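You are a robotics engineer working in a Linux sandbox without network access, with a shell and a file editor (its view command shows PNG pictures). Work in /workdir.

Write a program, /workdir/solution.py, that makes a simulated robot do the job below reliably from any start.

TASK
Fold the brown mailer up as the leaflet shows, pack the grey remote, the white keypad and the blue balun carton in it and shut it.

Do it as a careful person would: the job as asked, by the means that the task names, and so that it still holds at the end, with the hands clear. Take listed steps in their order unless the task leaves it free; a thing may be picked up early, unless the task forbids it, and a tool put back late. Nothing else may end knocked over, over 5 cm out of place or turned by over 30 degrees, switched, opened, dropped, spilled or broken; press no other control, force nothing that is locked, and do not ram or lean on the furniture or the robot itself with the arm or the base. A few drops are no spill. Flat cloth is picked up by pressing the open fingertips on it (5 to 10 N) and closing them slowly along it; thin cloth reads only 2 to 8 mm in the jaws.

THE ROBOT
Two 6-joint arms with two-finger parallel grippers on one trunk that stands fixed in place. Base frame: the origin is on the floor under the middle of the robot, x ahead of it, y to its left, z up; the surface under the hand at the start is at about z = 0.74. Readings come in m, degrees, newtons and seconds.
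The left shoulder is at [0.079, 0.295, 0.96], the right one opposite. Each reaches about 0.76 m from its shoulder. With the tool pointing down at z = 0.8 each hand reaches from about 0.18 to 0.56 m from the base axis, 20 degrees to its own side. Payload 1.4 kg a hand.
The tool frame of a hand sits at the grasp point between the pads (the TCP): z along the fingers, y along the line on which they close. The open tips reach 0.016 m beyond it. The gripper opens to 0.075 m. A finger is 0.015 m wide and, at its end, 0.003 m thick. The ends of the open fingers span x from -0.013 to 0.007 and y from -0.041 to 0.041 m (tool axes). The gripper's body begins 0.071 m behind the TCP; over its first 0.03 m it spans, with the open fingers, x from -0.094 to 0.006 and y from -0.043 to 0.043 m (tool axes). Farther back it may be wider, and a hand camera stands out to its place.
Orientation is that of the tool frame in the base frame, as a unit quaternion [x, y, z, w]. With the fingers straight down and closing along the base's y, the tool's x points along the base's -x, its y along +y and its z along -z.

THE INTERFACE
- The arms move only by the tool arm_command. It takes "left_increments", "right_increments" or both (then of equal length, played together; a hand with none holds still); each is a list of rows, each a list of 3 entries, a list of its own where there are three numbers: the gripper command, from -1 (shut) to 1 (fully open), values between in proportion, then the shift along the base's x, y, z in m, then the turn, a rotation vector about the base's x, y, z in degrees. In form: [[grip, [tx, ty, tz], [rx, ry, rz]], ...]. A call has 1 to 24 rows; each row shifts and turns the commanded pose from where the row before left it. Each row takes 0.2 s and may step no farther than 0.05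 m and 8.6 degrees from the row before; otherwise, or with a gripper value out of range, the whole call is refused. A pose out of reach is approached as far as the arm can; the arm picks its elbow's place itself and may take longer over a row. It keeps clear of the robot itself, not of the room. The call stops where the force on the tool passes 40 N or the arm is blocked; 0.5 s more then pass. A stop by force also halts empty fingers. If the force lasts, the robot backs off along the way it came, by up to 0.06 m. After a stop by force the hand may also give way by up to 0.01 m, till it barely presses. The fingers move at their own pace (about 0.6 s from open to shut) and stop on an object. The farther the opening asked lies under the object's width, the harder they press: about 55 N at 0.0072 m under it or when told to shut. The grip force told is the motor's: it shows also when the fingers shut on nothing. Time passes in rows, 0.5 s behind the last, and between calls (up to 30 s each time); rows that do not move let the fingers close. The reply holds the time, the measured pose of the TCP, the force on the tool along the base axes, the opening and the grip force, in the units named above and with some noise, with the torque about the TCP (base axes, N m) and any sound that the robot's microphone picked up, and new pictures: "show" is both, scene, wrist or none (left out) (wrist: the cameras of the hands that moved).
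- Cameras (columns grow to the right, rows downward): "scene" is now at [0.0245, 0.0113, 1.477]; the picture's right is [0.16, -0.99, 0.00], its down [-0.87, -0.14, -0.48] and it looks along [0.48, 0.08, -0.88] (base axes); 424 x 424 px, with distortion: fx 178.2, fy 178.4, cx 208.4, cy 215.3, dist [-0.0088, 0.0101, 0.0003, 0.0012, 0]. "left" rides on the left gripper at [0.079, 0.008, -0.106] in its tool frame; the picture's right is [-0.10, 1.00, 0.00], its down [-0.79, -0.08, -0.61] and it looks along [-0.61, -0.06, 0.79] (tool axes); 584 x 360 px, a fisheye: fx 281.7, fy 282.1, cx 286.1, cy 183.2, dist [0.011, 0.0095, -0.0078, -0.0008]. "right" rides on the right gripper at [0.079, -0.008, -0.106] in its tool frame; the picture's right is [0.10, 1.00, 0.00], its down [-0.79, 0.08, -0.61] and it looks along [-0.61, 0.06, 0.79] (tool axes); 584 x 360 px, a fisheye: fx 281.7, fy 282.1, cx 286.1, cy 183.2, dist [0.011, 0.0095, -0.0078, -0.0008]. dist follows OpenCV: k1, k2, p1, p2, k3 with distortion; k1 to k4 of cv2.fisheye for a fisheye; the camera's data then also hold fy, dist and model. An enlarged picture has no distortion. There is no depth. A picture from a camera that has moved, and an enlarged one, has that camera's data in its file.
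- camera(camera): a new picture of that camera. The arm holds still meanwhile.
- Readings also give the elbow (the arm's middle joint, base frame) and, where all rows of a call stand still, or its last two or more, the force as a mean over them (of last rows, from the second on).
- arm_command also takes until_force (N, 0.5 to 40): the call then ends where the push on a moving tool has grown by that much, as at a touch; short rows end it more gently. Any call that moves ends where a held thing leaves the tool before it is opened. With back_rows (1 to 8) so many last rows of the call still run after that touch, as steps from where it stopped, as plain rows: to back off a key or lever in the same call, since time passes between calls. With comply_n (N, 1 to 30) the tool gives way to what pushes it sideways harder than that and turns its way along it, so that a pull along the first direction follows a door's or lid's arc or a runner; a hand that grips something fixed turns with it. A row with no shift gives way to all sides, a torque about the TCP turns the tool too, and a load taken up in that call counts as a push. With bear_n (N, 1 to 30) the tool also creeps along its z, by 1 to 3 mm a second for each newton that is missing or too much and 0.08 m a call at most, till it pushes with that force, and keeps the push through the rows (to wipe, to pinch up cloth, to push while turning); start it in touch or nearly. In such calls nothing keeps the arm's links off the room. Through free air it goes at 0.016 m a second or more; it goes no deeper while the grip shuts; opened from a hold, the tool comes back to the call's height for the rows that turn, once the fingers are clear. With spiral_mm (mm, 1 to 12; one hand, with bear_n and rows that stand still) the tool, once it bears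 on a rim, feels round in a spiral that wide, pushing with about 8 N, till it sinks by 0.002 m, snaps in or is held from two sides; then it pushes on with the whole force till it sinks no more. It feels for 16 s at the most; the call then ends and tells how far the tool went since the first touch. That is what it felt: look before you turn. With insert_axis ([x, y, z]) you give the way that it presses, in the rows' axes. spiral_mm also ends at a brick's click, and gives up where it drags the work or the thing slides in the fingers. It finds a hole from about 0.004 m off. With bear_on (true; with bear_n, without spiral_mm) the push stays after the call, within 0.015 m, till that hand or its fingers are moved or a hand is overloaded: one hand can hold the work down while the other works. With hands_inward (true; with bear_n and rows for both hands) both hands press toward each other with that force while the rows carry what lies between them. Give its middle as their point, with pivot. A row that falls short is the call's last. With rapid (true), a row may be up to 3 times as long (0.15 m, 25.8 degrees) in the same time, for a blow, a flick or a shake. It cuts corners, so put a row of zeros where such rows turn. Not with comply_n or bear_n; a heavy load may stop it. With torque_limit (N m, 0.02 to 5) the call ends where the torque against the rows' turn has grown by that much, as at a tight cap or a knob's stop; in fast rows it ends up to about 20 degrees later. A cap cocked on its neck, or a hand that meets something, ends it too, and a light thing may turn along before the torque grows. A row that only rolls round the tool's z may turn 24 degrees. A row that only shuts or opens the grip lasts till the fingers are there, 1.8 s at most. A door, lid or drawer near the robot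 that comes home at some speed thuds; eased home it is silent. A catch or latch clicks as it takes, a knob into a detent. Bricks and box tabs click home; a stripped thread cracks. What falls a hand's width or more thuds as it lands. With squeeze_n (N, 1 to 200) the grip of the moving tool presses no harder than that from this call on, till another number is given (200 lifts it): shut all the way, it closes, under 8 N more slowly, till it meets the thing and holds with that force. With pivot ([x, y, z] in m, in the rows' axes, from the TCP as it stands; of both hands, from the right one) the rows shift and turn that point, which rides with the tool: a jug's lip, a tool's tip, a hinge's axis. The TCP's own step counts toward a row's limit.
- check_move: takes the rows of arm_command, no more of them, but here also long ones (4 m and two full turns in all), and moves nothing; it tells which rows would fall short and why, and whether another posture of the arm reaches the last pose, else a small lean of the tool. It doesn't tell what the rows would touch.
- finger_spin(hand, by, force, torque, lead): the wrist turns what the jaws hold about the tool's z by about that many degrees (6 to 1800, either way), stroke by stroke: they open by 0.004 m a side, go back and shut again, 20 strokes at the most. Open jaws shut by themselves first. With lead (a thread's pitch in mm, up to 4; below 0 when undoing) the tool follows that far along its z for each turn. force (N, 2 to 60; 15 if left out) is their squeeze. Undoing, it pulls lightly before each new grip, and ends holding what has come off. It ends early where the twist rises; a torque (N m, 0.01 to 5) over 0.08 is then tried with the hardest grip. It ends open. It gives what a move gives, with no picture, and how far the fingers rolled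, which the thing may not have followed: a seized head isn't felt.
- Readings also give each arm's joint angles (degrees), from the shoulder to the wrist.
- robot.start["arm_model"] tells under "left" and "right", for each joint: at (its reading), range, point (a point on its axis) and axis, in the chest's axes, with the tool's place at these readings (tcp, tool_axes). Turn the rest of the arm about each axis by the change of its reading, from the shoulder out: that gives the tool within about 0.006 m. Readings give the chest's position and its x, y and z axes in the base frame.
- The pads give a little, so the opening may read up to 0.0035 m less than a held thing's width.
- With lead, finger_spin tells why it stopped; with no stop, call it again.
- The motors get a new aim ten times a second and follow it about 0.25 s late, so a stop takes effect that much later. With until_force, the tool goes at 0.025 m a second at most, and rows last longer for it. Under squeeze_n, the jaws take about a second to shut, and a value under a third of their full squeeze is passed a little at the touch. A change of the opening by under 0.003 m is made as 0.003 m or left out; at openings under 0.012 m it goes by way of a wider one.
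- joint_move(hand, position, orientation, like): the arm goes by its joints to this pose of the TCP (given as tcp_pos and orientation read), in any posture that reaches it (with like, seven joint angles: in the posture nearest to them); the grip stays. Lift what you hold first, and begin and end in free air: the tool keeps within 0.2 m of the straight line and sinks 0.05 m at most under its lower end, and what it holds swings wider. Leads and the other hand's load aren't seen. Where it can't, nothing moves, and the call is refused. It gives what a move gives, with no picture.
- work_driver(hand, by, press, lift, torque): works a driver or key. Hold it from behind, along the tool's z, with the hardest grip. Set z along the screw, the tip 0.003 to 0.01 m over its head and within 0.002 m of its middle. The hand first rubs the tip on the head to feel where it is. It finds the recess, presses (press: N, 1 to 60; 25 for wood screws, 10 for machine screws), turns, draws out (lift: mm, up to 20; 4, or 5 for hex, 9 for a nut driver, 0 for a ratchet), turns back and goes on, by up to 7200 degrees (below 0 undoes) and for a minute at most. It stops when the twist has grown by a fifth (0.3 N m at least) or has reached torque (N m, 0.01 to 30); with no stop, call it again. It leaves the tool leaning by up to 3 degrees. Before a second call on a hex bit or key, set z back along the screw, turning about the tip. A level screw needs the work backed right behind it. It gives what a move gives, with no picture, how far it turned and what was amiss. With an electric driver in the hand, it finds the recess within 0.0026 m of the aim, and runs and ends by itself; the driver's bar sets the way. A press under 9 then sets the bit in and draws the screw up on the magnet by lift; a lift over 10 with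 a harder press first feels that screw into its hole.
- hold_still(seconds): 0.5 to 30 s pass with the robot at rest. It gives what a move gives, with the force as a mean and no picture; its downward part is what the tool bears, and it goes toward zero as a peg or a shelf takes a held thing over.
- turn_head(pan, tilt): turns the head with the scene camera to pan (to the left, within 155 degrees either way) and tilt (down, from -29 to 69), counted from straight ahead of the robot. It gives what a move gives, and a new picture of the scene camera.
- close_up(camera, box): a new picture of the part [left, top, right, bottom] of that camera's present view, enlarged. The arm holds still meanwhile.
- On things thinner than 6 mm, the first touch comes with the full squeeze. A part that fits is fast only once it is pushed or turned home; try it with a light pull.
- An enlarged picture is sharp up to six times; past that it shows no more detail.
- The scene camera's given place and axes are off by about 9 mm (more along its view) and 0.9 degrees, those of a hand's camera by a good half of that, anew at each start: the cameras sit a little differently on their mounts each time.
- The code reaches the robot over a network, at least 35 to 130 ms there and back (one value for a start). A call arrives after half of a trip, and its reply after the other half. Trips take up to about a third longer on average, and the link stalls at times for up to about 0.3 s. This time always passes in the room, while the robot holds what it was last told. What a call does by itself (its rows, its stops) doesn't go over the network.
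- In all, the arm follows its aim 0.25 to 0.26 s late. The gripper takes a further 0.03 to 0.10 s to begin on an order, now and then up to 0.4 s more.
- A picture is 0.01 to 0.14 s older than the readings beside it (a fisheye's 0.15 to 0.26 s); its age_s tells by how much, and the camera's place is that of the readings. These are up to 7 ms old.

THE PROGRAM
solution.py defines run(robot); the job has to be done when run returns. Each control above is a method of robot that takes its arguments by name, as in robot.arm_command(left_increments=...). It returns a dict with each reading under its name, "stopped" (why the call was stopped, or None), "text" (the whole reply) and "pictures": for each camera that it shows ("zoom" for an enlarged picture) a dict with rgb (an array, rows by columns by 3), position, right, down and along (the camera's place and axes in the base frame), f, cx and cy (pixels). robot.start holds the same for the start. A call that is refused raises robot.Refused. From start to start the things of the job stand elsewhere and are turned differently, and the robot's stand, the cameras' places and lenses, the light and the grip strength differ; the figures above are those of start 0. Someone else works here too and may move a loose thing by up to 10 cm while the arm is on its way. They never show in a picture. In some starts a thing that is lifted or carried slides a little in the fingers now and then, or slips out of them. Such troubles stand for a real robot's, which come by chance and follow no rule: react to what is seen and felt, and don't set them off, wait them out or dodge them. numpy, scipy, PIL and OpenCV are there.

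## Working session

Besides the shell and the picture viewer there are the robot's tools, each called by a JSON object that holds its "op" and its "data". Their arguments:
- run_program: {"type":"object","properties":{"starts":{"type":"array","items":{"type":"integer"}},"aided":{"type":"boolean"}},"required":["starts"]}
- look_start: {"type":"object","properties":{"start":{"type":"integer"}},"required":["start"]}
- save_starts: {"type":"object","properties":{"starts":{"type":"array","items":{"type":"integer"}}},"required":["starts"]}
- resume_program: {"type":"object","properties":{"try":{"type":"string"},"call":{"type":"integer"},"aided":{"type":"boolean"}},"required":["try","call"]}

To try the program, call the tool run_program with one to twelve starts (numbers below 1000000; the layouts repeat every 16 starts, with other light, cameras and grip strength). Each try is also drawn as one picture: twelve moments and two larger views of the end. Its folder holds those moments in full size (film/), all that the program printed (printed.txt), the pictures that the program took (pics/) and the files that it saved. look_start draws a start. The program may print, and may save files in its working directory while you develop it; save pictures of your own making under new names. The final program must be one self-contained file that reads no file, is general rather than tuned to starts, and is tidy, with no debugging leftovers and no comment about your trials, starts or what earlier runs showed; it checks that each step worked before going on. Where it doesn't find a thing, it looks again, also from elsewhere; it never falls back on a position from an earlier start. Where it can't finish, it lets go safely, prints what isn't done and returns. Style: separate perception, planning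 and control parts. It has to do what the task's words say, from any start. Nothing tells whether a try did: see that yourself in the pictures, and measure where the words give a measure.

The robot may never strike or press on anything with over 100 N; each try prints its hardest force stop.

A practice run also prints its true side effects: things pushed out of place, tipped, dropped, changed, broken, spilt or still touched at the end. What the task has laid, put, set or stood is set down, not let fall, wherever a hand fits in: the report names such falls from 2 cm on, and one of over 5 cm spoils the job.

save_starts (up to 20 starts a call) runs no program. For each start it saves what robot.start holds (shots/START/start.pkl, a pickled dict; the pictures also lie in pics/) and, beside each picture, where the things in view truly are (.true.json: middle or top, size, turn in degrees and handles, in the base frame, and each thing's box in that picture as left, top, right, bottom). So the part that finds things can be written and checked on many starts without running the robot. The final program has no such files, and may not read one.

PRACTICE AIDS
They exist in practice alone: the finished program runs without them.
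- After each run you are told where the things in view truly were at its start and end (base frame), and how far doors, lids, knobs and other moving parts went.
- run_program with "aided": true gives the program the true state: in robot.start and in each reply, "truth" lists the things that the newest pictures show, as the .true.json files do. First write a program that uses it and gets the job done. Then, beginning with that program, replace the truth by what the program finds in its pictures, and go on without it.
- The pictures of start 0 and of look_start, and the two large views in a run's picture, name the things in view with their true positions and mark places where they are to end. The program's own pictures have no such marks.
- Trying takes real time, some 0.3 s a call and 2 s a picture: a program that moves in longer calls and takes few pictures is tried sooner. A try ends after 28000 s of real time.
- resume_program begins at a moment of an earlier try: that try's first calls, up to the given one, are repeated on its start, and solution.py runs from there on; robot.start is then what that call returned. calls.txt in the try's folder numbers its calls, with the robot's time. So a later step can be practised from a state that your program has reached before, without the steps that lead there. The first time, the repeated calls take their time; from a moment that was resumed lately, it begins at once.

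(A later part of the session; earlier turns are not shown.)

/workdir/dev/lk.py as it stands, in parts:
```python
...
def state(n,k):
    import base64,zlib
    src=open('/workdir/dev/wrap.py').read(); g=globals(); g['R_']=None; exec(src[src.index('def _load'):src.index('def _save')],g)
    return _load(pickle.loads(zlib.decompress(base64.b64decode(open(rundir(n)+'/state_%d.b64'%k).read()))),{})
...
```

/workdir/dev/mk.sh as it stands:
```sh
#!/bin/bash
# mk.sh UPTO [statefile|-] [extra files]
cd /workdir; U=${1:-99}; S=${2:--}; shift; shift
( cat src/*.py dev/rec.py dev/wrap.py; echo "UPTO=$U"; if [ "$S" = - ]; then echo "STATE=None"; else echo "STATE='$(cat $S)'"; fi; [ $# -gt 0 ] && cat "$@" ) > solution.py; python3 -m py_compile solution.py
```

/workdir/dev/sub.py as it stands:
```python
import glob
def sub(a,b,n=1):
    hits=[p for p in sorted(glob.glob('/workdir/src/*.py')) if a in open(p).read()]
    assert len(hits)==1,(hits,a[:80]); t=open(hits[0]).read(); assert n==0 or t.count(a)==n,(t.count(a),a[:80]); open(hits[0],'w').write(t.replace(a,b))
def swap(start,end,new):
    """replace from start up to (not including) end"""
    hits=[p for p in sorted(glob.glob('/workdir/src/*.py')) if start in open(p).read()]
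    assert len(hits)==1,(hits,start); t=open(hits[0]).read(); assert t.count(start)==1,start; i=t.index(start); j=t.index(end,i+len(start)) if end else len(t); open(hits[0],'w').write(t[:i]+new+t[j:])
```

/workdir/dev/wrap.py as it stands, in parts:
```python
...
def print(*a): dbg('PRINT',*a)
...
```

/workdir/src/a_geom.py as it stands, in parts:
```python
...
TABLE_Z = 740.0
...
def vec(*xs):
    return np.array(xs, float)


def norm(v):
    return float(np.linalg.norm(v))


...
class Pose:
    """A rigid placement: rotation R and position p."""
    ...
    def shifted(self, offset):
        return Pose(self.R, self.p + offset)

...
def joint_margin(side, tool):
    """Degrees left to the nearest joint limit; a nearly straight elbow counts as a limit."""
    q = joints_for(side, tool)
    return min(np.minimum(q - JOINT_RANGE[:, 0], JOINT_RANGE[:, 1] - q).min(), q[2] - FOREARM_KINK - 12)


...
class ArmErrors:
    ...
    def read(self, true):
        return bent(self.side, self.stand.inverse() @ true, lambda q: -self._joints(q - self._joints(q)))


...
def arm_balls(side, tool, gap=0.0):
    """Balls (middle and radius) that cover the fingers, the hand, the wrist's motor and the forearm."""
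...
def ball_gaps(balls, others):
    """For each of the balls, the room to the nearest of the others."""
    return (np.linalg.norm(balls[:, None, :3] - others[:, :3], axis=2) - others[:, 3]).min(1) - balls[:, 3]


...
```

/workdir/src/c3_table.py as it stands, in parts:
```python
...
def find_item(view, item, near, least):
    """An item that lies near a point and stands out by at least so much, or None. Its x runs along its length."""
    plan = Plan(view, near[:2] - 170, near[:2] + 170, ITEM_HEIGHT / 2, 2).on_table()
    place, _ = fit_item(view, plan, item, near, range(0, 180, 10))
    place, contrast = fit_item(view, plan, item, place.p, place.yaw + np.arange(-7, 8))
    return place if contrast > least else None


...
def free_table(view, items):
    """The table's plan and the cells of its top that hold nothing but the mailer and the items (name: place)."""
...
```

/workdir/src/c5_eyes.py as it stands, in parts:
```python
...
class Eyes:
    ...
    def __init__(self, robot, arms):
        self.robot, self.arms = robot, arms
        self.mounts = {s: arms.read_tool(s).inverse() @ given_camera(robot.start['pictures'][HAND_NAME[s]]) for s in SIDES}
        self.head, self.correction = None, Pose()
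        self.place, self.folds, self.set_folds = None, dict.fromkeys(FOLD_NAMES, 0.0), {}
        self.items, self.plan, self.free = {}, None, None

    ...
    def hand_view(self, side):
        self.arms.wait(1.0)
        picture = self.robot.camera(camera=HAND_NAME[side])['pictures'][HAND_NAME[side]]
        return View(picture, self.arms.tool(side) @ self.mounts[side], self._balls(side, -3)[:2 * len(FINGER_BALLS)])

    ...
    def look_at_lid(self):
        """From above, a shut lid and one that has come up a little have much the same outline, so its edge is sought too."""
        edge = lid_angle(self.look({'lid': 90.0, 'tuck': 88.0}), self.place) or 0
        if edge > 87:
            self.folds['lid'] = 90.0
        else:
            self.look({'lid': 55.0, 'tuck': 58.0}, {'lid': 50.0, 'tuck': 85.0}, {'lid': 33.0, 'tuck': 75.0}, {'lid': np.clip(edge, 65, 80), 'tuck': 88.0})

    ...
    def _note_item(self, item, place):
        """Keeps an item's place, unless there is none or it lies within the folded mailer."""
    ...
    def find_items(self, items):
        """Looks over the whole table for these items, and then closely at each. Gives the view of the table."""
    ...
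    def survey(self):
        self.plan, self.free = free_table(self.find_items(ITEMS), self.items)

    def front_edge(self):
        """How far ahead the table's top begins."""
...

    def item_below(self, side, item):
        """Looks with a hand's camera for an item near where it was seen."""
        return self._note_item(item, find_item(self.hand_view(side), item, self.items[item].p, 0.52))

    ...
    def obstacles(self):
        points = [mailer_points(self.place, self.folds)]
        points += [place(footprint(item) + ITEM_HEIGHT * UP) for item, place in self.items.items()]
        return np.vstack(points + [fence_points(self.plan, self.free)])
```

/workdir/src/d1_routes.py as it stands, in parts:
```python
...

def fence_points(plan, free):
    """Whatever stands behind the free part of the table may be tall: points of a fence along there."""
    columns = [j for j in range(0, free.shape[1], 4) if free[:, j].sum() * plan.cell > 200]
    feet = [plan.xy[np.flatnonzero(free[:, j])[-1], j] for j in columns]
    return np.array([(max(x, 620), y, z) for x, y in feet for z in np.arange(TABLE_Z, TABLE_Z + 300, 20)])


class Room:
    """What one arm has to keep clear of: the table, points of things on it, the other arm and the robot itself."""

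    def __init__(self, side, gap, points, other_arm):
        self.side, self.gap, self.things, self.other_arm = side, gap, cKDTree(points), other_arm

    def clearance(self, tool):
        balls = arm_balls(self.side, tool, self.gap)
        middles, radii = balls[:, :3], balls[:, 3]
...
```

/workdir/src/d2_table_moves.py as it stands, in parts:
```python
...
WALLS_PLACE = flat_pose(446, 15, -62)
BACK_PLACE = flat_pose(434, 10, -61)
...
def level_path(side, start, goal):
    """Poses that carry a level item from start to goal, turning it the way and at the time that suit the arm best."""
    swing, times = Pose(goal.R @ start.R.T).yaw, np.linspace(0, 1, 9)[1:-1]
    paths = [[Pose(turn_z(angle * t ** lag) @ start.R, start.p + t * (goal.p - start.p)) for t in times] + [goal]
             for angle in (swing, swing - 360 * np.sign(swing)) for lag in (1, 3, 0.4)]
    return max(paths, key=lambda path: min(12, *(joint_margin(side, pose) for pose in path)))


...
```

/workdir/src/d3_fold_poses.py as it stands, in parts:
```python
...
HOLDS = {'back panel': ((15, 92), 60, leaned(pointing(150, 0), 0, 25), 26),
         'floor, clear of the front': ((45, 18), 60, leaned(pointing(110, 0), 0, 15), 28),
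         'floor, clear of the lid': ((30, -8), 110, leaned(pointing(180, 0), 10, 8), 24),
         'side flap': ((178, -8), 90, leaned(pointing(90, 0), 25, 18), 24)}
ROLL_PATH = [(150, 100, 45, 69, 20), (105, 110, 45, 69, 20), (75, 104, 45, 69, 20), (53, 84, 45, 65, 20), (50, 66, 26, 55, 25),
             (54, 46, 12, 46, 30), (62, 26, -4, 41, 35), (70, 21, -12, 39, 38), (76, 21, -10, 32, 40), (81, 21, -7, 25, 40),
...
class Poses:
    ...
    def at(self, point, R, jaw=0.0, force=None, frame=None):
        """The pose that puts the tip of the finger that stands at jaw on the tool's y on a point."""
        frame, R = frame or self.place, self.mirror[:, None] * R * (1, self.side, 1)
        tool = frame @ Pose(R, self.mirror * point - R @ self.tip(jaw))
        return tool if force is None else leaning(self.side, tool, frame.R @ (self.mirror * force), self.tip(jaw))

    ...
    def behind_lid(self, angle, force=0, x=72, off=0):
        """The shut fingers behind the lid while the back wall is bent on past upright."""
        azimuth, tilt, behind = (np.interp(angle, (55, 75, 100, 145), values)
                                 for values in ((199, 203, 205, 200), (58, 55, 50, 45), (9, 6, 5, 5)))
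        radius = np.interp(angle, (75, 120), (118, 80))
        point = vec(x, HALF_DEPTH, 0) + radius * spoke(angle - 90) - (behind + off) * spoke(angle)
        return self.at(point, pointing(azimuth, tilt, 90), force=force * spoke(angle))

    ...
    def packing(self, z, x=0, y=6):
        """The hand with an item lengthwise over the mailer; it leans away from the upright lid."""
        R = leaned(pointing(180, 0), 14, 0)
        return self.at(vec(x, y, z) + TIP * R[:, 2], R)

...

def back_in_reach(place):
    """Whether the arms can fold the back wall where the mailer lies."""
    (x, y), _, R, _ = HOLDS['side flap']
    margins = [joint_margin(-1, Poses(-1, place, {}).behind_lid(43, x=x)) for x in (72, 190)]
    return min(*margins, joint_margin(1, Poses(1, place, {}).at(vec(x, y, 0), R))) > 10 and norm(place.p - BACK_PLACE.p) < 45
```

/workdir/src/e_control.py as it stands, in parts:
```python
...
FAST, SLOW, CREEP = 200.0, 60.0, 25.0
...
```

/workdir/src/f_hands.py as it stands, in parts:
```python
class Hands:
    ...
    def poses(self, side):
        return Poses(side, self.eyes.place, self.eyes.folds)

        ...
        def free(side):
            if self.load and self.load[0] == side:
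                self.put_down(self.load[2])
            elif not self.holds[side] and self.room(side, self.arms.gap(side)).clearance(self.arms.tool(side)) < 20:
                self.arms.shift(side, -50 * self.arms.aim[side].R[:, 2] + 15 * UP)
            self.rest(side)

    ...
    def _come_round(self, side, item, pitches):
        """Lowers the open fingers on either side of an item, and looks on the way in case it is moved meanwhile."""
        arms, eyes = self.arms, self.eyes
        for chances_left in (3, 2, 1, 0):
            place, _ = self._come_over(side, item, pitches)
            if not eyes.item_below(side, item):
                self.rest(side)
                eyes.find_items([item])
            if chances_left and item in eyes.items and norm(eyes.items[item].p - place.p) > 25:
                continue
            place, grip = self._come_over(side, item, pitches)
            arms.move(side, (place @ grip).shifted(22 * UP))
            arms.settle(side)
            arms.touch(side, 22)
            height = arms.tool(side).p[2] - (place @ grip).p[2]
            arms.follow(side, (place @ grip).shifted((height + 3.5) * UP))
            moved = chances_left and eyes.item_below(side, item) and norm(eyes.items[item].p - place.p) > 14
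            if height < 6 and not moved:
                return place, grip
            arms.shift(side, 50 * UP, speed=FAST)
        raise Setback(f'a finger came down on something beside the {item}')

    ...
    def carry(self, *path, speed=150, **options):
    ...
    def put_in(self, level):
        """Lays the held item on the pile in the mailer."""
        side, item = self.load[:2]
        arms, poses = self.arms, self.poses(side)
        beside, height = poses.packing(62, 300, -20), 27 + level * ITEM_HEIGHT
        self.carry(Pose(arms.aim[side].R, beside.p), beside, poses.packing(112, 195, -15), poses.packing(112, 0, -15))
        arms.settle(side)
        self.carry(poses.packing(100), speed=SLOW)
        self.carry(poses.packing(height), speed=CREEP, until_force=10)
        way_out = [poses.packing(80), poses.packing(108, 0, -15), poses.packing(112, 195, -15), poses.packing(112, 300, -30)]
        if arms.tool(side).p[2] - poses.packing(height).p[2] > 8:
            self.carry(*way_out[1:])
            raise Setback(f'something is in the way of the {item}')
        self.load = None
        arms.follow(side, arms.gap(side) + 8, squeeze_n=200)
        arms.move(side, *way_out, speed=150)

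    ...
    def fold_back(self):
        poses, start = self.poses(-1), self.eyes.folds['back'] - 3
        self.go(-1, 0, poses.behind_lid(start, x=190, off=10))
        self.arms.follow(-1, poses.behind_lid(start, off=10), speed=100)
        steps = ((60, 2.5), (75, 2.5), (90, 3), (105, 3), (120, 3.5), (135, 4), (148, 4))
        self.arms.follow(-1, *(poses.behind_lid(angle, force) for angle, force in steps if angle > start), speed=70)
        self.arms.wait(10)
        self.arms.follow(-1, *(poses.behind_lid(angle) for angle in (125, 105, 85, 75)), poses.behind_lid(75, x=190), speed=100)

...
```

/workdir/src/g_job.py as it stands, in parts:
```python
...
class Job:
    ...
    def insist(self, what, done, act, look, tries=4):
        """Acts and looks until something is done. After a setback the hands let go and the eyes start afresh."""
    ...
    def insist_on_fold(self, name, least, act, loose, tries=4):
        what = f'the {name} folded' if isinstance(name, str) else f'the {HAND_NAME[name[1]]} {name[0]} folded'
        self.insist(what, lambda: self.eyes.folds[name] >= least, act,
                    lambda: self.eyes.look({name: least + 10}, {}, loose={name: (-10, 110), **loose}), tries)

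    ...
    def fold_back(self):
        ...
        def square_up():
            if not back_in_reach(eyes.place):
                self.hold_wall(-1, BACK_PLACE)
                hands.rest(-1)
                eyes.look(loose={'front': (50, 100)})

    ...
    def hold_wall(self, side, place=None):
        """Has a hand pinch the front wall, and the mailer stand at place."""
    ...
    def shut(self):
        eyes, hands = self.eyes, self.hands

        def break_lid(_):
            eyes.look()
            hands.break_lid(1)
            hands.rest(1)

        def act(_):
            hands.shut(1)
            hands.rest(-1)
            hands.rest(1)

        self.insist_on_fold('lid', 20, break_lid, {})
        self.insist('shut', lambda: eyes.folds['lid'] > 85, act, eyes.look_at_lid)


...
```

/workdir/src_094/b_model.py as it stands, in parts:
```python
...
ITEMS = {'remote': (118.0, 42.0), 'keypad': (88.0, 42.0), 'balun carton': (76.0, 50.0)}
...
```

```bash
cd /workdir; grep -n "'wing'" src/b_model.py | cut -c1-200; cat > /tmp/e.py <<'EOF'
exec(open('/workdir/dev/sub.py').read())
swap("def fence_points(plan, free):","class Room:",'''def fence_points(plan, free):
    """Whatever stands behind the free part of the table, or beside its ends, may be tall: points of fences along there."""
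    columns = [j for j in range(free.shape[1]) if free[:, j].sum() * plan.cell > 200]
    feet = [plan.xy[np.flatnonzero(free[:, j])[-1], j] for j in columns]
    behind = [(max(x, 620), y, TABLE_Z + z) for x, y in feet[::4] for z in range(0, 300, 20)]
    ends = (feet[0][1] - 160, feet[-1][1] + 160)
    return np.array(behind + [(x, y, TABLE_Z + z) for y in ends for x in range(440, 700, 20) for z in range(0, 180, 20)])


''')
swap("def back_in_reach(place):",None,'''def back_in_reach(place, fence):
    """Whether the arms can fold the back wall with the mailer at place."""
    (x, y), _, R, _ = HOLDS['side flap']
    behind, beside = (Poses(-1, place, {}).behind_lid(43, x=x, off=10) for x in (72, BESIDE_WING))
    margin = min(joint_margin(-1, behind), joint_margin(-1, beside), joint_margin(1, Poses(1, place, {}).at(vec(x, y, 0), R)))
    room = ball_gaps(arm_balls(-1, beside), np.column_stack([fence, np.zeros(len(fence))])).min()
    return margin > 10 and room > 15 and norm(place.p - BACK_PLACE.p) < 50


def back_place(fence):
    """Where to put the mailer for that."""
    places = [BACK_PLACE.shifted((0, -shift, 0)) for shift in (0, 12, 24, 36)]
    return next((place for place in places if back_in_reach(place.shifted((0, 10, 0)), fence)), places[-1])
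''')
sub("ROLL_PATH = [(150,","BESIDE_WING = 172\nROLL_PATH = [(150,")
sub("poses.behind_lid(start, x=190, off=10)","poses.behind_lid(start, x=BESIDE_WING, off=10)")
sub("poses.behind_lid(75, x=190)","poses.behind_lid(75, x=BESIDE_WING)")
sub("""            if not back_in_reach(eyes.place):
                self.hold_wall(-1, BACK_PLACE)""","""            if not back_in_reach(eyes.place, eyes.fence):
                self.hold_wall(-1, back_place(eyes.fence))""")
sub("self.items, self.plan, self.free = {}, None, None","self.items, self.plan, self.free, self.fence = {}, None, None, None")
sub("""        self.plan, self.free = free_table(self.find_items(ITEMS), self.items)
""","""        self.plan, self.free = free_table(self.find_items(ITEMS), self.items)
        self.fence = fence_points(self.plan, self.free)
""")
sub("return np.vstack(points + [fence_points(self.plan, self.free)])","return np.vstack(points + [self.fence])")
# item looks
sub('''    def item_below(self, side, item):
        """Looks with a hand's camera for an item near where it was seen."""
        return self._note_item(item, find_item(self.hand_view(side), item, self.items[item].p, 0.52))''','''    def item_below(self, side, item, least=0.52):
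        """Looks with a hand's camera for an item near where it was seen."""
        return self._note_item(item, find_item(self.hand_view(side), item, self.items[item].p, least))''')
sub("moved = chances_left and eyes.item_below(side, item) and","moved = chances_left > 1 and eyes.item_below(side, item, 0.7) and")
# put in
sub("self.carry(Pose(arms.aim[side].R, beside.p), beside, poses.packing(112, 195, -15)","self.carry(*level_path(side, arms.aim[side], beside), poses.packing(112, 195, -15)")
sub("for lag in (1, 3, 0.4)]","for lag in (3, 1, 0.4)]")
sub("""        self.carry(poses.packing(height), speed=CREEP, until_force=10)
""","""        for _ in range(2):
            if self.carry(poses.packing(height), speed=CREEP, until_force=10):
                break
""")
# lid
sub("""        self.insist_on_fold('lid', 20, break_lid, {})
        self.insist('shut', lambda: eyes.folds['lid'] > 85, act, eyes.look_at_lid)""","""        self.insist_on_fold('lid', 20, break_lid, {'lid': (-15, 55)})
        self.insist('shut', lambda: eyes.lid_is_shut, act, eyes.look_at_lid)""")
sub("""        if edge > 87:
            self.folds['lid'] = 90.0
""","""        self.lid_is_shut = edge > 87
        if self.lid_is_shut:
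            self.folds['lid'] = 90.0
""")
sub("self.head, self.correction = None, Pose()","self.head, self.correction, self.lid_is_shut = None, Pose(), False")
EOF
python3 /tmp/e.py; cat > /tmp/t.py <<'EOF'
exec(open('/workdir/dev/lk.py').read().split("if __name__")[0])
for r_,k in (('102_start92',248),('102_start90',251),('102_start94',764),('102_start85',713)):
    job=state(r_,k)[1]; F=fence_points(job.eyes.plan,job.eyes.free); F4=np.column_stack([F,np.zeros(len(F))])
    for P in (job.eyes.place,WALLS_PLACE,BACK_PLACE,back_place(F)):
        print(P.p[:2].round(),round(P.yaw),back_in_reach(P,F),ball_gaps(arm_balls(-1,Poses(-1,P,{}).behind_lid(43,x=172,off=10)),F4).min().round(),end=' | ')
    print()
EOF
python3 /tmp/t.py; sed -n '/^class Tracker/,$p' src/c4_tracker.py
```

```text
37:        'wing': ('lid', 87.1, [(87.1, 126.5), (100, 128.5), (113, 135.5), (128, 151), (144.5, 174), (144.5, 208), (87.1, 227)]),
[442.  18.] -57 False 10.0 | [446.  15.] -62 True 19.0 | [434.  10.] -61 True 23.0 | [434.  -2.] -61 True 36.0 | 
[451.  14.] -58 True 24.0 | [446.  15.] -62 True 27.0 | [434.  10.] -61 True 31.0 | [434.  10.] -61 True 31.0 | 
[411. -16.] -96 False 79.0 | [446.  15.] -62 True 71.0 | [434.  10.] -61 True 75.0 | [434.  10.] -61 True 75.0 | 
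[401. -15.] -104 False 101.0 | [446.  15.] -62 True 97.0 | [434.  10.] -61 True 115.0 | [434.  10.] -61 True 115.0 | 
class Tracker:
    """Fits the mailer to a picture: by colour against the table, and by the dark lines of its edges against itself."""

    def __init__(self, view):
        self.view = view
        closed = cv2.morphologyEx(view.light, cv2.MORPH_CLOSE, cv2.getStructuringElement(cv2.MORPH_ELLIPSE, (9, 9)))
        slope = np.hypot(*np.gradient(view.light))
        lines = cv2.GaussianBlur(closed - view.light + 1.5 * slope, (0, 0), 1.0)
        self.lines = np.where(view.hidden, np.float32(np.nan), lines)

    def _colour_step(self, points, across, width):
        inside, outside = (sample(self.view.card_redness, self.view.pixels(points + k * width * across)) for k in (-1, 1))
        return ramp(inside - outside, 0.03, 0.09)

    def evidence(self, place, folds):
        """How far the picture bears out each visible piece of edge, from 0 to 1, and the weights of the pieces."""
        frames = panel_frames(place, folds)
        rim = Rim(frames, self.view.camera.p)
        points = rim.points(frames)
        line = np.max([sample(self.lines, self.view.pixels(points - k * rim.across)) for k in (0, 2)], 0)
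        borne = np.where(rim.skyline, self._colour_step(points, rim.across, 3.5), ramp(line, 0.05, np.where(rim.cut, 0.3, 0.15)))
        return np.nan_to_num(borne), rim.length * np.isfinite(borne) * np.where(rim.skyline | rim.cut, 1, 0.5)

    def score(self, place, folds):
        borne, weights = self.evidence(place, folds)
        return (borne - 0.45) @ weights

    def search(self, place, folds, stride, count):
        """The shift and turn on the table that lays the outline best on the picture."""
        frames = panel_frames(place, folds)
        rim = Rim(frames, self.view.camera.p)
        some = np.flatnonzero(rim.skyline)[::2]
        points, across = rim.points(frames)[some] - place.p, rim.across[some]
        steps = np.arange(-count, count + 1) * stride
        shifts = np.array([(x, y, 0) for x in steps for y in steps])
        fits = []
        for R in (turn_z(a / 3) for a in steps):
            borne = self._colour_step(points @ R.T + place.p + shifts[:, None], across @ R.T, 0.8 * stride)
            total = np.nansum(borne - 0.3, 1)
            fits.append((total.max(), Pose(R @ place.R, place.p + shifts[total.argmax()])))
        return max(fits, key=lambda fit: fit[0])[1]

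    def scan(self, place, folds, name, low, high):
        """The angle of one fold that the picture bears out best; where it shows nothing, the present one."""
        angles = np.r_[folds[name], np.arange(low, high + 1, 4.0)]
        return angles[np.argmax([self.score(place, {**folds, name: a}) - 0.02 * abs(a - folds[name]) for a in angles])]

    def refine(self, place, folds, reach):
        view, frames = self.view, panel_frames(place, folds)
        rim = Rim(frames, view.camera.p)
        pixels, normals = view.normals(rim.points(frames), rim.across)
        scale = view.focus[0] / norm(place.p - view.camera.p)
        offsets, strength = find_edges(view.card_redness, pixels, normals, reach * scale, 0.012)
        steps = np.arange(-reach - 1.5, reach - 1.4, 0.5) * scale
        profile = np.nan_to_num(sample(self.lines, pixels[:, None] + steps[:, None] * normals[:, None]))
        peak = profile.argmax(1)
        lined = (profile.max(1) > 0.12) & (peak > 0) & (peak < len(steps) - 1) & rim.cut
        weights = rim.length * np.where(rim.skyline, strength > 0, 0.6 * lined) / scale
        edges = pixels + np.where(rim.skyline, offsets, steps[peak] + 1.5 * scale)[:, None] * normals

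        def unpack(x):
            return nudged(place, x[:6]), {name: folds[name] + change for name, change in zip(FOLD_NAMES, x[6:])}

        def residuals(x):
            return weights * rows_dot(view.pixels(rim.points(panel_frames(*unpack(x)))) - edges, normals)

        level = np.r_[0, 0, TABLE_Z - place.p[2], turn_vector(place.R.T @ turn_z(place.yaw))[:2], np.zeros(1 + len(FOLD_NAMES))]
        spread = np.r_[5, 5, 0.1, 0.15, 0.15, 2, np.full(len(FOLD_NAMES), 1.5)]
        return unpack(solve(residuals, level, spread, soft=reach / 3, start=np.zeros(len(level)))[0])

    def fit(self, place, guesses, ranges, far=False):
        """Place, folds and the share of edges that the picture bears out, from the best of some guessed sets of folds.
        The folds named in ranges may lie anywhere in them. A fold can pass for a shift, so either is tried first."""
        def scanned(at, folds):
            for name, (low, high) in ranges.items():
                folds = {**folds, name: self.scan(at, folds, name, low, high)}
            return folds

        fits = []
        for guess in guesses + [scanned(place, guesses[0])] * bool(ranges and not far):
            at = self.search(place, guess, 8, 15) if far else place
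            at, folds = self.search(at, guess, 4, 6), guess
            for reach in (7, 4):
                at, folds = self.refine(*self.refine(at, scanned(at, folds), reach), 3)
            borne, weights = self.evidence(at, folds)
            fits.append((at, {**guess, **{name: folds[name] for name in ranges}}, borne @ weights / max(weights.sum(), 30)))
        return max(fits, key=lambda fit: fit[2])


def lid_angle(view, place):
    """Of a lid that is shut or nearly so: the angle at which its bright face ends toward the front, or None."""
    angles = np.arange(62.0, 104.0)
    edges = np.array([[LID_HINGE + (x, 0, 0) + LID_LENGTH * spoke(a) + CARD / 2 * spoke(a - 90) for x in range(-70, 71, 4)] for a in angles])
    light = np.percentile(sample(view.light, view.pixels(place(edges))), 65, axis=1)
    darker = np.flatnonzero(light < np.maximum.accumulate(light) - 0.18)
    return angles[darker[0]] if len(darker) else None
```

```bash
cd /workdir; dev/mk.sh 99
```

```text
(no output)
```

{"op": "run_program", "data": {"starts": [88,89,93,95,108,106], "aided": true}}

```text
start 88: the program ran to its end; ended at 1087 s after 602 calls; force stops 0; side effects: none; picture: runs/109_start88/film.png
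truly, at the start (base frame, m): brown mailer middle [0.404, -0.056, 0.741], turned -81.0 degrees; grey remote middle [0.433, 0.285, 0.748], turned -63.0 degrees; brown mailer inside top [0.408, -0.055, 0.743], turned -81.0 degrees; white keypad middle [0.31, -0.368, 0.748], turned 151.0 degrees; blue balun carton middle [0.486, -0.356, 0.748], turned 136.0 degrees; brown mailer left front ear middle [0.298, 0.049, 0.741], turned to -0.0 degrees (shut 90.0, open 0.0); brown mailer left outer wall middle [0.384, 0.075, 0.741], turned to -0.0 degrees (shut 90.0, open 0.0); brown mailer left wall top middle [0.378, 0.111, 0.741], turned to 0.0 degrees (shut 90.0, open 0.0); brown mailer right wall top middle [0.429, -0.223, 0.741], turned to 0.0 degrees (shut 90.0, open 0.0); brown mailer right inner wall middle [0.435, -0.259, 0.741], turned to 0.0 degrees (shut 90.0, open 0.0); brown mailer right front ear middle [0.334, -0.188, 0.741], turned to -0.0 degrees (shut 90.0, open 0.0); brown mailer right outer wall middle [0.424, -0.186, 0.741], turned to -0.0 degrees (shut 90.0, open 0.0); brown mailer left inner wall middle [0.372, 0.147, 0.741], turned to 0.0 degrees (shut 90.0, open 0.0); brown mailer left back ear middle [0.473, 0.076, 0.741], turned to 0.0 degrees (shut 90.0, open 0.0); brown mailer front wall middle [0.315, -0.069, 0.741], turned to 0.0 degrees (shut 90.0, open 0.0); brown mailer right back ear middle [0.509, -0.161, 0.741], turned to 0.0 degrees (shut 90.0, open 0.0)
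truly, at the end (base frame, m): brown mailer middle [0.424, -0.027, 0.741], turned -97.0 degrees; grey remote middle [0.436, -0.029, 0.751], turned 174.0 degrees; brown mailer right wall top middle [0.412, -0.121, 0.809], turned to 89.4 degrees (shut 90.0, open 0.0); brown mailer right front ear middle [0.38, -0.117, 0.774], turned to 89.5 degrees (shut 90.0, open 0.0); brown mailer right outer wall middle [0.411, -0.125, 0.775], turned to 89.6 degrees (shut 90.0, open 0.0); brown mailer right inner wall middle [0.412, -0.118, 0.776], turned to 89.9 degrees (shut 90.0, open 0.0); brown mailer right lid wing middle [0.414, -0.114, 0.781], turned to 89.3 degrees (shut 90.0, open 0.0); brown mailer left wall top middle [0.436, 0.067, 0.809], turned to 89.0 degrees (shut 90.0, open 0.0); brown mailer left front ear middle [0.405, 0.071, 0.774], turned to 89.5 degrees (shut 90.0, open 0.0); brown mailer left outer wall middle [0.437, 0.071, 0.775], turned to 89.6 degrees (shut 90.0, open 0.0); brown mailer left inner wall middle [0.436, 0.064, 0.776], turned to 90.4 degrees (shut 90.0, open 0.0); brown mailer left lid wing middle [0.436, 0.055, 0.782], turned to 99.6 degrees (shut 90.0, open 0.0); brown mailer lid middle [0.424, -0.027, 0.806], turned to 91.3 degrees (shut 90.0, open 0.0); brown mailer front wall middle [0.368, -0.02, 0.775], turned to 89.3 degrees (shut 90.0, open 0.0); brown mailer tuck flap middle [0.371, -0.02, 0.774], turned to 88.3 degrees (shut 90.0, open 0.0); brown mailer back wall middle [0.479, -0.034, 0.775], turned to 91.1 degrees (shut 90.0, open 0.0)
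truly, parts that move: brown mailer left front ear turns from 90 (shut) to 0 (open) degrees: -0 at the start, -0.2 to 152.1 on the way, 89.5 at the end; brown mailer left outer wall turns from 90 (shut) to 0 (open) degrees: -0 at the start, -0 to 90.4 on the way, 89.6 at the end; brown mailer left wall top turns from 90 (shut) to 0 (open) degrees: 0 at the start, -1 to 93.3 on the way, 89 at the end; brown mailer right wall top turns from 90 (shut) to 0 (open) degrees: 0 at the start, -1.2 to 99.4 on the way, 89.4 at the end; brown mailer right inner wall turns from 90 (shut) to 0 (open) degrees: 0 at the start, 0 to 105.5 on the way, 89.9 at the end; brown mailer right front ear turns from 90 (shut) to 0 (open) degrees: -0 at the start, -0.2 to 155.9 on the way, 89.5 at the end; brown mailer right outer wall turns from 90 (shut) to 0 (open) degrees: -0 at the start, -0 to 90.4 on the way, 89.6 at the end; brown mailer left inner wall turns from 90 (shut) to 0 (open) degrees: 0 at the start, -0.1 to 111.3 on the way, 90.4 at the end
DONE

start 89: the program ran to its end; ended at 1125 s after 616 calls; force stops 0; side effects: none; picture: runs/109_start89/film.png
truly, at the start (base frame, m): brown mailer middle [0.437, -0.094, 0.741], turned -85.0 degrees; grey remote middle [0.5, 0.227, 0.748], turned -177.0 degrees; brown mailer inside top [0.441, -0.094, 0.743], turned -85.0 degrees; white keypad middle [0.515, -0.496, 0.748], turned 6.0 degrees; blue balun carton middle [0.408, -0.389, 0.748], turned 160.0 degrees; brown mailer right inner wall middle [0.454, -0.298, 0.741], turned to 0.0 degrees (shut 90.0, open 0.0); brown mailer right wall top middle [0.451, -0.262, 0.741], turned to 0.0 degrees (shut 90.0, open 0.0); brown mailer right front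 ear middle [0.358, -0.221, 0.741], turned to -0.0 degrees (shut 90.0, open 0.0); brown mailer right outer wall middle [0.448, -0.225, 0.741], turned to -0.0 degrees (shut 90.0, open 0.0); brown mailer right back ear middle [0.535, -0.206, 0.741], turned to 0.0 degrees (shut 90.0, open 0.0); brown mailer front wall middle [0.347, -0.101, 0.741], turned to 0.0 degrees (shut 90.0, open 0.0); brown mailer left inner wall middle [0.42, 0.11, 0.741], turned to 0.0 degrees (shut 90.0, open 0.0); brown mailer right lid wing middle [0.624, -0.191, 0.741], turned to 0.0 degrees (shut 90.0, open 0.0); brown mailer back wall middle [0.526, -0.086, 0.741], turned to -0.0 degrees (shut 90.0, open 0.0); brown mailer left wall top middle [0.423, 0.074, 0.741], turned to 0.0 degrees (shut 90.0, open 0.0); brown mailer left front ear middle [0.338, 0.018, 0.741], turned to -0.0 degrees (shut 90.0, open 0.0)
truly, at the end (base frame, m): brown mailer middle [0.411, -0.018, 0.741], turned -104.0 degrees; grey remote middle [0.422, -0.021, 0.751], turned -13.0 degrees; brown mailer right wall top middle [0.388, -0.11, 0.809], turned to 88.5 degrees (shut 90.0, open 0.0); brown mailer right outer wall middle [0.387, -0.114, 0.775], turned to 89.6 degrees (shut 90.0, open 0.0); brown mailer right front ear middle [0.357, -0.103, 0.774], turned to 89.5 degrees (shut 90.0, open 0.0); brown mailer right inner wall middle [0.389, -0.107, 0.776], turned to 90.9 degrees (shut 90.0, open 0.0); brown mailer right lid wing middle [0.391, -0.103, 0.781], turned to 89.1 degrees (shut 90.0, open 0.0); brown mailer left front ear middle [0.403, 0.082, 0.774], turned to 89.5 degrees (shut 90.0, open 0.0); brown mailer left wall top middle [0.434, 0.074, 0.809], turned to 85.5 degrees (shut 90.0, open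 0.0); brown mailer left outer wall middle [0.434, 0.078, 0.775], turned to 89.6 degrees (shut 90.0, open 0.0); brown mailer left inner wall middle [0.433, 0.071, 0.776], turned to 93.9 degrees (shut 90.0, open 0.0); brown mailer left lid wing middle [0.433, 0.067, 0.781], turned to 89.1 degrees (shut 90.0, open 0.0); brown mailer lid middle [0.411, -0.018, 0.806], turned to 91.3 degrees (shut 90.0, open 0.0); brown mailer front wall middle [0.356, -0.004, 0.775], turned to 89.2 degrees (shut 90.0, open 0.0); brown mailer tuck flap middle [0.358, -0.005, 0.774], turned to 88.3 degrees (shut 90.0, open 0.0); brown mailer back wall middle [0.465, -0.031, 0.775], turned to 91.1 degrees (shut 90.0, open 0.0)
truly, parts that move: brown mailer right inner wall turns from 90 (shut) to 0 (open) degrees: 0 at the start, 0 to 109.3 on the way, 90.9 at the end; brown mailer right wall top turns from 90 (shut) to 0 (open) degrees: 0 at the start, -0.9 to 99.6 on the way, 88.5 at the end; brown mailer right front ear turns from 90 (shut) to 0 (open) degrees: -0 at the start, -0.7 to 150.6 on the way, 89.5 at the end; brown mailer right outer wall turns from 90 (shut) to 0 (open) degrees: -0 at the start, -0 to 90.4 on the way, 89.6 at the end; brown mailer right back ear turns from 90 (shut) to 0 (open) degrees: 0 at the start, -11 to 146.5 on the way, 89.5 at the end; brown mailer front wall turns from 90 (shut) to 0 (open) degrees: 0 at the start, 0 to 133.7 on the way, 89.2 at the end; brown mailer left inner wall turns from 90 (shut) to 0 (open) degrees: 0 at the start, 0 to 109.1 on the way, 93.9 at the end; brown mailer right lid wing turns from 90 (shut) to 0 (open) degrees: 0 at the start, 0 to 152.6 on the way, 89.1 at the end
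DONE

start 93: the program ran to its end; ended at 1271 s after 686 calls; force stops 0; side effects: none; picture: runs/109_start93/film.png
truly, at the start (base frame, m): brown mailer middle [0.365, 0.071, 0.741], turned -107.0 degrees; grey remote middle [0.529, 0.445, 0.748], turned 85.0 degrees; brown mailer inside top [0.369, 0.069, 0.743], turned -107.0 degrees; white keypad middle [0.533, -0.254, 0.748], turned -65.0 degrees; blue balun carton middle [0.399, -0.394, 0.748], turned 171.0 degrees; brown mailer left outer wall middle [0.404, 0.197, 0.741], turned to -0.0 degrees (shut 90.0, open 0.0); brown mailer right inner wall middle [0.303, -0.125, 0.741], turned to 0.0 degrees (shut 90.0, open 0.0); brown mailer right wall top middle [0.314, -0.09, 0.741], turned to 0.0 degrees (shut 90.0, open 0.0); brown mailer left wall top middle [0.415, 0.232, 0.741], turned to 0.0 degrees (shut 90.0, open 0.0); brown mailer right outer wall middle [0.325, -0.055, 0.741], turned to -0.0 degrees (shut 90.0, open 0.0); brown mailer left front ear middle [0.316, 0.212, 0.741], turned to -0.0 degrees (shut 90.0, open 0.0); brown mailer left inner wall middle [0.426, 0.266, 0.741], turned to 0.0 degrees (shut 90.0, open 0.0); brown mailer right back ear middle [0.413, -0.071, 0.741], turned to 0.0 degrees (shut 90.0, open 0.0); brown mailer left back ear middle [0.485, 0.159, 0.741], turned to 0.0 degrees (shut 90.0, open 0.0); brown mailer right front ear middle [0.244, -0.017, 0.741], turned to -0.0 degrees (shut 90.0, open 0.0); brown mailer front wall middle [0.279, 0.098, 0.741], turned to 0.0 degrees (shut 90.0, open 0.0)
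truly, at the end (base frame, m): brown mailer middle [0.507, -0.041, 0.741], turned -103.0 degrees; grey remote middle [0.52, -0.043, 0.751], turned -12.0 degrees; brown mailer inside top [0.511, -0.042, 0.743], turned -103.0 degrees; white keypad middle [0.516, -0.045, 0.767], turned 166.0 degrees; blue balun carton middle [0.52, -0.046, 0.783], turned 166.0 degrees; brown mailer right wall top middle [0.485, -0.134, 0.809], turned to 89.1 degrees (shut 90.0, open 0.0); brown mailer right lid wing middle [0.484, -0.122, 0.819], turned to 96.3 degrees (shut 90.0, open 0.0); brown mailer right front ear middle [0.455, -0.127, 0.773], turned to 89.5 degrees (shut 90.0, open 0.0); brown mailer right outer wall middle [0.484, -0.137, 0.775], turned to 89.6 degrees (shut 90.0, open 0.0); brown mailer right inner wall middle [0.486, -0.13, 0.776], turned to 90.3 degrees (shut 90.0, open 0.0); emitter middle [0.438, -0.58, 0.763], turned -90.0 degrees; brown mailer tuck flap middle [0.444, -0.026, 0.865], turned to 44.0 degrees (shut 90.0, open 0.0); ribbed block middle [0.438, -0.58, 0.748], turned -90.0 degrees; brown mailer front wall middle [0.453, -0.028, 0.775], turned to 90.8 degrees (shut 90.0, open 0.0); brown mailer lid middle [0.516, -0.043, 0.839], turned to 54.9 degrees (shut 90.0, open 0.0); brown mailer left front ear middle [0.499, 0.059, 0.773], turned to 89.5 degrees (shut 90.0, open 0.0)
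truly, parts that move: brown mailer left outer wall turns from 90 (shut) to 0 (open) degrees: -0 at the start, -0 to 90.4 on the way, 89.6 at the end; brown mailer right inner wall turns from 90 (shut) to 0 (open) degrees: 0 at the start, 0 to 107.4 on the way, 90.3 at the end; brown mailer right wall top turns from 90 (shut) to 0 (open) degrees: 0 at the start, -0.9 to 99.6 on the way, 89.1 at the end; brown mailer left wall top turns from 90 (shut) to 0 (open) degrees: 0 at the start, -0.8 to 93.4 on the way, 87.8 at the end; brown mailer right outer wall turns from 90 (shut) to 0 (open) degrees: -0 at the start, -0 to 90.4 on the way, 89.6 at the end; brown mailer left front ear turns from 90 (shut) to 0 (open) degrees: -0 at the start, -0.8 to 153.9 on the way, 89.5 at the end; brown mailer left inner wall turns from 90 (shut) to 0 (open) degrees: 0 at the start, 0 to 108.1 on the way, 91.5 at the end; brown mailer right back ear turns from 90 (shut) to 0 (open) degrees: 0 at the start, -15 to 145.2 on the way, 89.5 at the end
DONE

start 95: the program ran to its end; ended at 1134 s after 633 calls; force stops 0; side effects: none; picture: runs/109_start95/film.png
truly, at the start (base frame, m): brown mailer middle [0.391, -0.139, 0.741], turned -63.0 degrees; grey remote middle [0.368, 0.186, 0.748], turned 131.0 degrees; brown mailer inside top [0.395, -0.137, 0.743], turned -63.0 degrees; white keypad middle [0.377, -0.414, 0.748], turned 75.0 degrees; blue balun carton middle [0.575, -0.298, 0.748], turned -132.0 degrees; brown mailer left front ear middle [0.257, -0.073, 0.742], turned to -0.0 degrees (shut 90.0, open 0.0); brown mailer left wall top middle [0.313, 0.011, 0.742], turned to 0.0 degrees (shut 90.0, open 0.0); brown mailer left outer wall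 middle [0.33, -0.022, 0.742], turned to 0.0 degrees (shut 90.0, open 0.0); brown mailer left inner wall middle [0.297, 0.043, 0.742], turned to 0.0 degrees (shut 90.0, open 0.0); brown mailer right front ear middle [0.368, -0.286, 0.742], turned to -0.0 degrees (shut 90.0, open 0.0); brown mailer left back ear middle [0.415, 0.008, 0.741], turned to 0.0 degrees (shut 90.0, open 0.0); brown mailer right outer wall middle [0.452, -0.256, 0.742], turned to 0.0 degrees (shut 90.0, open 0.0); brown mailer right wall top middle [0.469, -0.289, 0.742], turned to 0.0 degrees (shut 90.0, open 0.0); brown mailer front wall middle [0.312, -0.18, 0.742], turned to 0.0 degrees (shut 90.0, open 0.0); brown mailer right inner wall middle [0.486, -0.321, 0.742], turned to 0.0 degrees (shut 90.0, open 0.0); brown mailer back wall middle [0.471, -0.098, 0.741], turned to 0.0 degrees (shut 90.0, open 0.0)
truly, at the end (base frame, m): brown mailer middle [0.403, -0.006, 0.741], turned -105.0 degrees; grey remote middle [0.416, -0.007, 0.751], turned -13.0 degrees; brown mailer right wall top middle [0.378, -0.098, 0.809], turned to 88.3 degrees (shut 90.0, open 0.0); brown mailer right outer wall middle [0.377, -0.101, 0.775], turned to 89.6 degrees (shut 90.0, open 0.0); brown mailer right front ear middle [0.347, -0.09, 0.774], turned to 89.5 degrees (shut 90.0, open 0.0); brown mailer right inner wall middle [0.379, -0.094, 0.776], turned to 91.0 degrees (shut 90.0, open 0.0); brown mailer right back ear middle [0.408, -0.106, 0.773], turned to 89.5 degrees (shut 90.0, open 0.0); brown mailer right lid wing middle [0.382, -0.089, 0.781], turned to 92.5 degrees (shut 90.0, open 0.0); brown mailer left front ear middle [0.396, 0.094, 0.774], turned to 89.5 degrees (shut 90.0, open 0.0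); brown mailer left wall top middle [0.427, 0.086, 0.809], turned to 87.7 degrees (shut 90.0, open 0.0); brown mailer left outer wall middle [0.428, 0.089, 0.775], turned to 89.6 degrees (shut 90.0, open 0.0); brown mailer left inner wall middle [0.426, 0.082, 0.776], turned to 91.7 degrees (shut 90.0, open 0.0); brown mailer left lid wing middle [0.426, 0.076, 0.781], turned to 93.3 degrees (shut 90.0, open 0.0); brown mailer lid middle [0.403, -0.006, 0.806], turned to 91.3 degrees (shut 90.0, open 0.0); brown mailer front wall middle [0.348, 0.009, 0.775], turned to 89.3 degrees (shut 90.0, open 0.0); brown mailer tuck flap middle [0.35, 0.008, 0.774], turned to 88.3 degrees (shut 90.0, open 0.0)
truly, parts that move: brown mailer left front ear turns from 90 (shut) to 0 (open) degrees: -0 at the start, -0 to 154.2 on the way, 89.5 at the end; brown mailer left wall top turns from 90 (shut) to 0 (open) degrees: 0 at the start, 0 to 91.1 on the way, 87.7 at the end; brown mailer left outer wall turns from 90 (shut) to 0 (open) degrees: 0 at the start, 0 to 90.4 on the way, 89.6 at the end; brown mailer left inner wall turns from 90 (shut) to 0 (open) degrees: 0 at the start, -0.2 to 105.2 on the way, 91.7 at the end; brown mailer right front ear turns from 90 (shut) to 0 (open) degrees: -0 at the start, -0.1 to 147.2 on the way, 89.5 at the end; brown mailer left back ear turns from 90 (shut) to 0 (open) degrees: 0 at the start, -14.1 to 145.2 on the way, 89.5 at the end; brown mailer right outer wall turns from 90 (shut) to 0 (open) degrees: 0 at the start, 0 to 90.4 on the way, 89.6 at the end; brown mailer right wall top turns from 90 (shut) to 0 (open) degrees: 0 at the start, -0.9 to 99.6 on the way, 88.3 at the end
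DONE

start 108: the program ran to its end; ended at 1178 s after 660 calls; force stops 1, the hardest at 40 N; side effects: none; picture: runs/109_start108/film.png
truly, at the start (base frame, m): brown mailer middle [0.489, -0.12, 0.741], turned 29.0 degrees; grey remote middle [0.414, 0.235, 0.748], turned -96.0 degrees; brown mailer inside top [0.487, -0.116, 0.743], turned 29.0 degrees; white keypad middle [0.508, -0.349, 0.748], turned -72.0 degrees; blue balun carton middle [0.38, -0.364, 0.748], turned 105.0 degrees; brown mailer left lid wing middle [0.304, -0.019, 0.741], turned to 0.0 degrees (shut 90.0, open 0.0); brown mailer left inner wall middle [0.31, -0.22, 0.741], turned to 0.0 degrees (shut 90.0, open 0.0); brown mailer left back ear middle [0.341, -0.101, 0.741], turned to 0.0 degrees (shut 90.0, open 0.0); brown mailer lid middle [0.401, 0.036, 0.741], turned to -0.0 degrees (shut 90.0, open 0.0); brown mailer tuck flap middle [0.36, 0.11, 0.741], turned to -0.0 degrees (shut 90.0, open 0.0); brown mailer left wall top middle [0.342, -0.203, 0.741], turned to -0.0 degrees (shut 90.0, open 0.0); brown mailer left outer wall middle [0.374, -0.185, 0.741], turned to -0.0 degrees (shut 90.0, open 0.0); brown mailer back wall middle [0.445, -0.041, 0.741], turned to -0.0 degrees (shut 90.0, open 0.0); brown mailer left front ear middle [0.428, -0.256, 0.741], turned to -0.0 degrees (shut 90.0, open 0.0); brown mailer right lid wing middle [0.499, 0.091, 0.741], turned to 0.0 degrees (shut 90.0, open 0.0); brown mailer right back ear middle [0.55, 0.016, 0.741], turned to 0.0 degrees (shut 90.0, open 0.0)
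truly, at the end (base frame, m): brown mailer middle [0.4, 0.003, 0.741], turned -95.0 degrees; grey remote middle [0.415, 0.003, 0.751], turned -3.0 degrees; brown mailer inside top [0.404, 0.003, 0.743], turned -95.0 degrees; white keypad middle [0.412, 0.011, 0.767], turned 0.0 degrees; brown mailer right wall top middle [0.392, -0.092, 0.809], turned to 90.1 degrees (shut 90.0, open 0.0); brown mailer right front ear middle [0.36, -0.089, 0.774], turned to 89.5 degrees (shut 90.0, open 0.0); brown mailer right outer wall middle [0.391, -0.095, 0.775], turned to 89.6 degrees (shut 90.0, open 0.0); brown mailer left wall top middle [0.409, 0.098, 0.809], turned to 82.8 degrees (shut 90.0, open 0.0); brown mailer right inner wall middle [0.392, -0.088, 0.776], turned to 89.3 degrees (shut 90.0, open 0.0); brown mailer right lid wing middle [0.394, -0.082, 0.781], turned to 92.6 degrees (shut 90.0, open 0.0); brown mailer left front ear middle [0.377, 0.101, 0.774], turned to 89.5 degrees (shut 90.0, open 0.0); brown mailer right back ear middle [0.422, -0.094, 0.773], turned to 89.5 degrees (shut 90.0, open 0.0); brown mailer left outer wall middle [0.409, 0.101, 0.775], turned to 89.6 degrees (shut 90.0, open 0.0); brown mailer left inner wall middle [0.408, 0.094, 0.776], turned to 96.5 degrees (shut 90.0, open 0.0); brown mailer left lid wing middle [0.409, 0.09, 0.781], turned to 89.2 degrees (shut 90.0, open 0.0); brown mailer lid middle [0.4, 0.003, 0.806], turned to 91.3 degrees (shut 90.0, open 0.0)
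truly, parts that move: brown mailer left lid wing turns from 90 (shut) to 0 (open) degrees: 0 at the start, 0 to 154.2 on the way, 89.2 at the end; brown mailer left inner wall turns from 90 (shut) to 0 (open) degrees: 0 at the start, 0 to 110.4 on the way, 96.5 at the end; brown mailer left back ear turns from 90 (shut) to 0 (open) degrees: 0 at the start, -14.6 to 141.4 on the way, 89.5 at the end; brown mailer lid turns from 90 (shut) to 0 (open) degrees: -0 at the start, -6.2 to 91.3 on the way, 91.3 at the end; brown mailer tuck flap turns from 90 (shut) to 0 (open) degrees: -0 at the start, -0 to 132.1 on the way, 88.4 at the end; brown mailer left wall top turns from 90 (shut) to 0 (open) degrees: -0 at the start, -0 to 90.6 on the way, 82.8 at the end; brown mailer left outer wall turns from 90 (shut) to 0 (open) degrees: -0 at the start, -0.6 to 90.4 on the way, 89.6 at the end; brown mailer back wall turns from 90 (shut) to 0 (open) degrees: -0 at the start, -0.2 to 92.4 on the way, 91.1 at the end
DONE

start 106: the program ran to its end; ended at 1162 s after 662 calls; force stops 0; side effects: none; picture: runs/109_start106/film.png
truly, at the start (base frame, m): brown mailer middle [0.315, -0.104, 0.741], turned -93.0 degrees; grey remote middle [0.359, 0.242, 0.748], turned 15.0 degrees; brown mailer inside top [0.319, -0.104, 0.743], turned -93.0 degrees; white keypad middle [0.281, -0.383, 0.748], turned 90.0 degrees; blue balun carton middle [0.497, -0.366, 0.748], turned -113.0 degrees; brown mailer left front ear middle [0.233, 0.022, 0.741], turned to -0.0 degrees (shut 90.0, open 0.0); brown mailer left outer wall middle [0.323, 0.028, 0.741], turned to -0.0 degrees (shut 90.0, open 0.0); brown mailer left wall top middle [0.325, 0.065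, 0.741], turned to 0.0 degrees (shut 90.0, open 0.0); brown mailer left inner wall middle [0.327, 0.101, 0.741], turned to 0.0 degrees (shut 90.0, open 0.0); brown mailer right outer wall middle [0.307, -0.235, 0.741], turned to -0.0 degrees (shut 90.0, open 0.0); brown mailer right wall top middle [0.304, -0.272, 0.741], turned to 0.0 degrees (shut 90.0, open 0.0); brown mailer front wall middle [0.225, -0.098, 0.741], turned to 0.0 degrees (shut 90.0, open 0.0); brown mailer left back ear middle [0.41, 0.011, 0.741], turned to 0.0 degrees (shut 90.0, open 0.0); brown mailer right inner wall middle [0.302, -0.308, 0.741], turned to 0.0 degrees (shut 90.0, open 0.0); brown mailer right back ear middle [0.396, -0.229, 0.741], turned to 0.0 degrees (shut 90.0, open 0.0); brown mailer right front ear middle [0.219, -0.218, 0.741], turned to -0.0 degrees (shut 90.0, open 0.0)
truly, at the end (base frame, m): brown mailer middle [0.41, -0.007, 0.741], turned -102.0 degrees; grey remote middle [0.422, -0.012, 0.751], turned 169.0 degrees; brown mailer right wall top middle [0.39, -0.1, 0.808], turned to 90.4 degrees (shut 90.0, open 0.0); brown mailer right outer wall middle [0.389, -0.104, 0.775], turned to 89.6 degrees (shut 90.0, open 0.0); brown mailer right front ear middle [0.359, -0.094, 0.774], turned to 89.5 degrees (shut 90.0, open 0.0); brown mailer right inner wall middle [0.391, -0.097, 0.775], turned to 89.0 degrees (shut 90.0, open 0.0); brown mailer right lid wing middle [0.393, -0.09, 0.781], turned to 95.0 degrees (shut 90.0, open 0.0); brown mailer left front ear middle [0.399, 0.093, 0.774], turned to 89.5 degrees (shut 90.0, open 0.0); brown mailer left wall top middle [0.43, 0.086, 0.809], turned to 89.6 degrees (shut 90.0, open 0.0); brown mailer left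 outer wall middle [0.43, 0.089, 0.775], turned to 89.6 degrees (shut 90.0, open 0.0); brown mailer left inner wall middle [0.429, 0.082, 0.776], turned to 89.7 degrees (shut 90.0, open 0.0); brown mailer left lid wing middle [0.429, 0.076, 0.781], turned to 94.4 degrees (shut 90.0, open 0.0); brown mailer lid middle [0.41, -0.007, 0.806], turned to 91.3 degrees (shut 90.0, open 0.0); brown mailer front wall middle [0.354, 0.005, 0.775], turned to 89.2 degrees (shut 90.0, open 0.0); brown mailer tuck flap middle [0.357, 0.004, 0.774], turned to 88.3 degrees (shut 90.0, open 0.0); brown mailer back wall middle [0.464, -0.019, 0.775], turned to 91.1 degrees (shut 90.0, open 0.0)
truly, parts that move: brown mailer left front ear turns from 90 (shut) to 0 (open) degrees: -0 at the start, -1.1 to 156.6 on the way, 89.5 at the end; brown mailer left outer wall turns from 90 (shut) to 0 (open) degrees: -0 at the start, -0 to 90.5 on the way, 89.6 at the end; brown mailer left wall top turns from 90 (shut) to 0 (open) degrees: 0 at the start, -0.8 to 91.1 on the way, 89.6 at the end; brown mailer left inner wall turns from 90 (shut) to 0 (open) degrees: 0 at the start, 0 to 111.3 on the way, 89.7 at the end; brown mailer right outer wall turns from 90 (shut) to 0 (open) degrees: -0 at the start, -0 to 90.4 on the way, 89.6 at the end; brown mailer right wall top turns from 90 (shut) to 0 (open) degrees: 0 at the start, -1.4 to 99.5 on the way, 90.4 at the end; brown mailer front wall turns from 90 (shut) to 0 (open) degrees: 0 at the start, 0 to 134.3 on the way, 89.2 at the end; brown mailer left back ear turns from 90 (shut) to 0 (open) degrees: 0 at the start, -17.5 to 140.4 on the way, 89.5 at the end
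DONE
```

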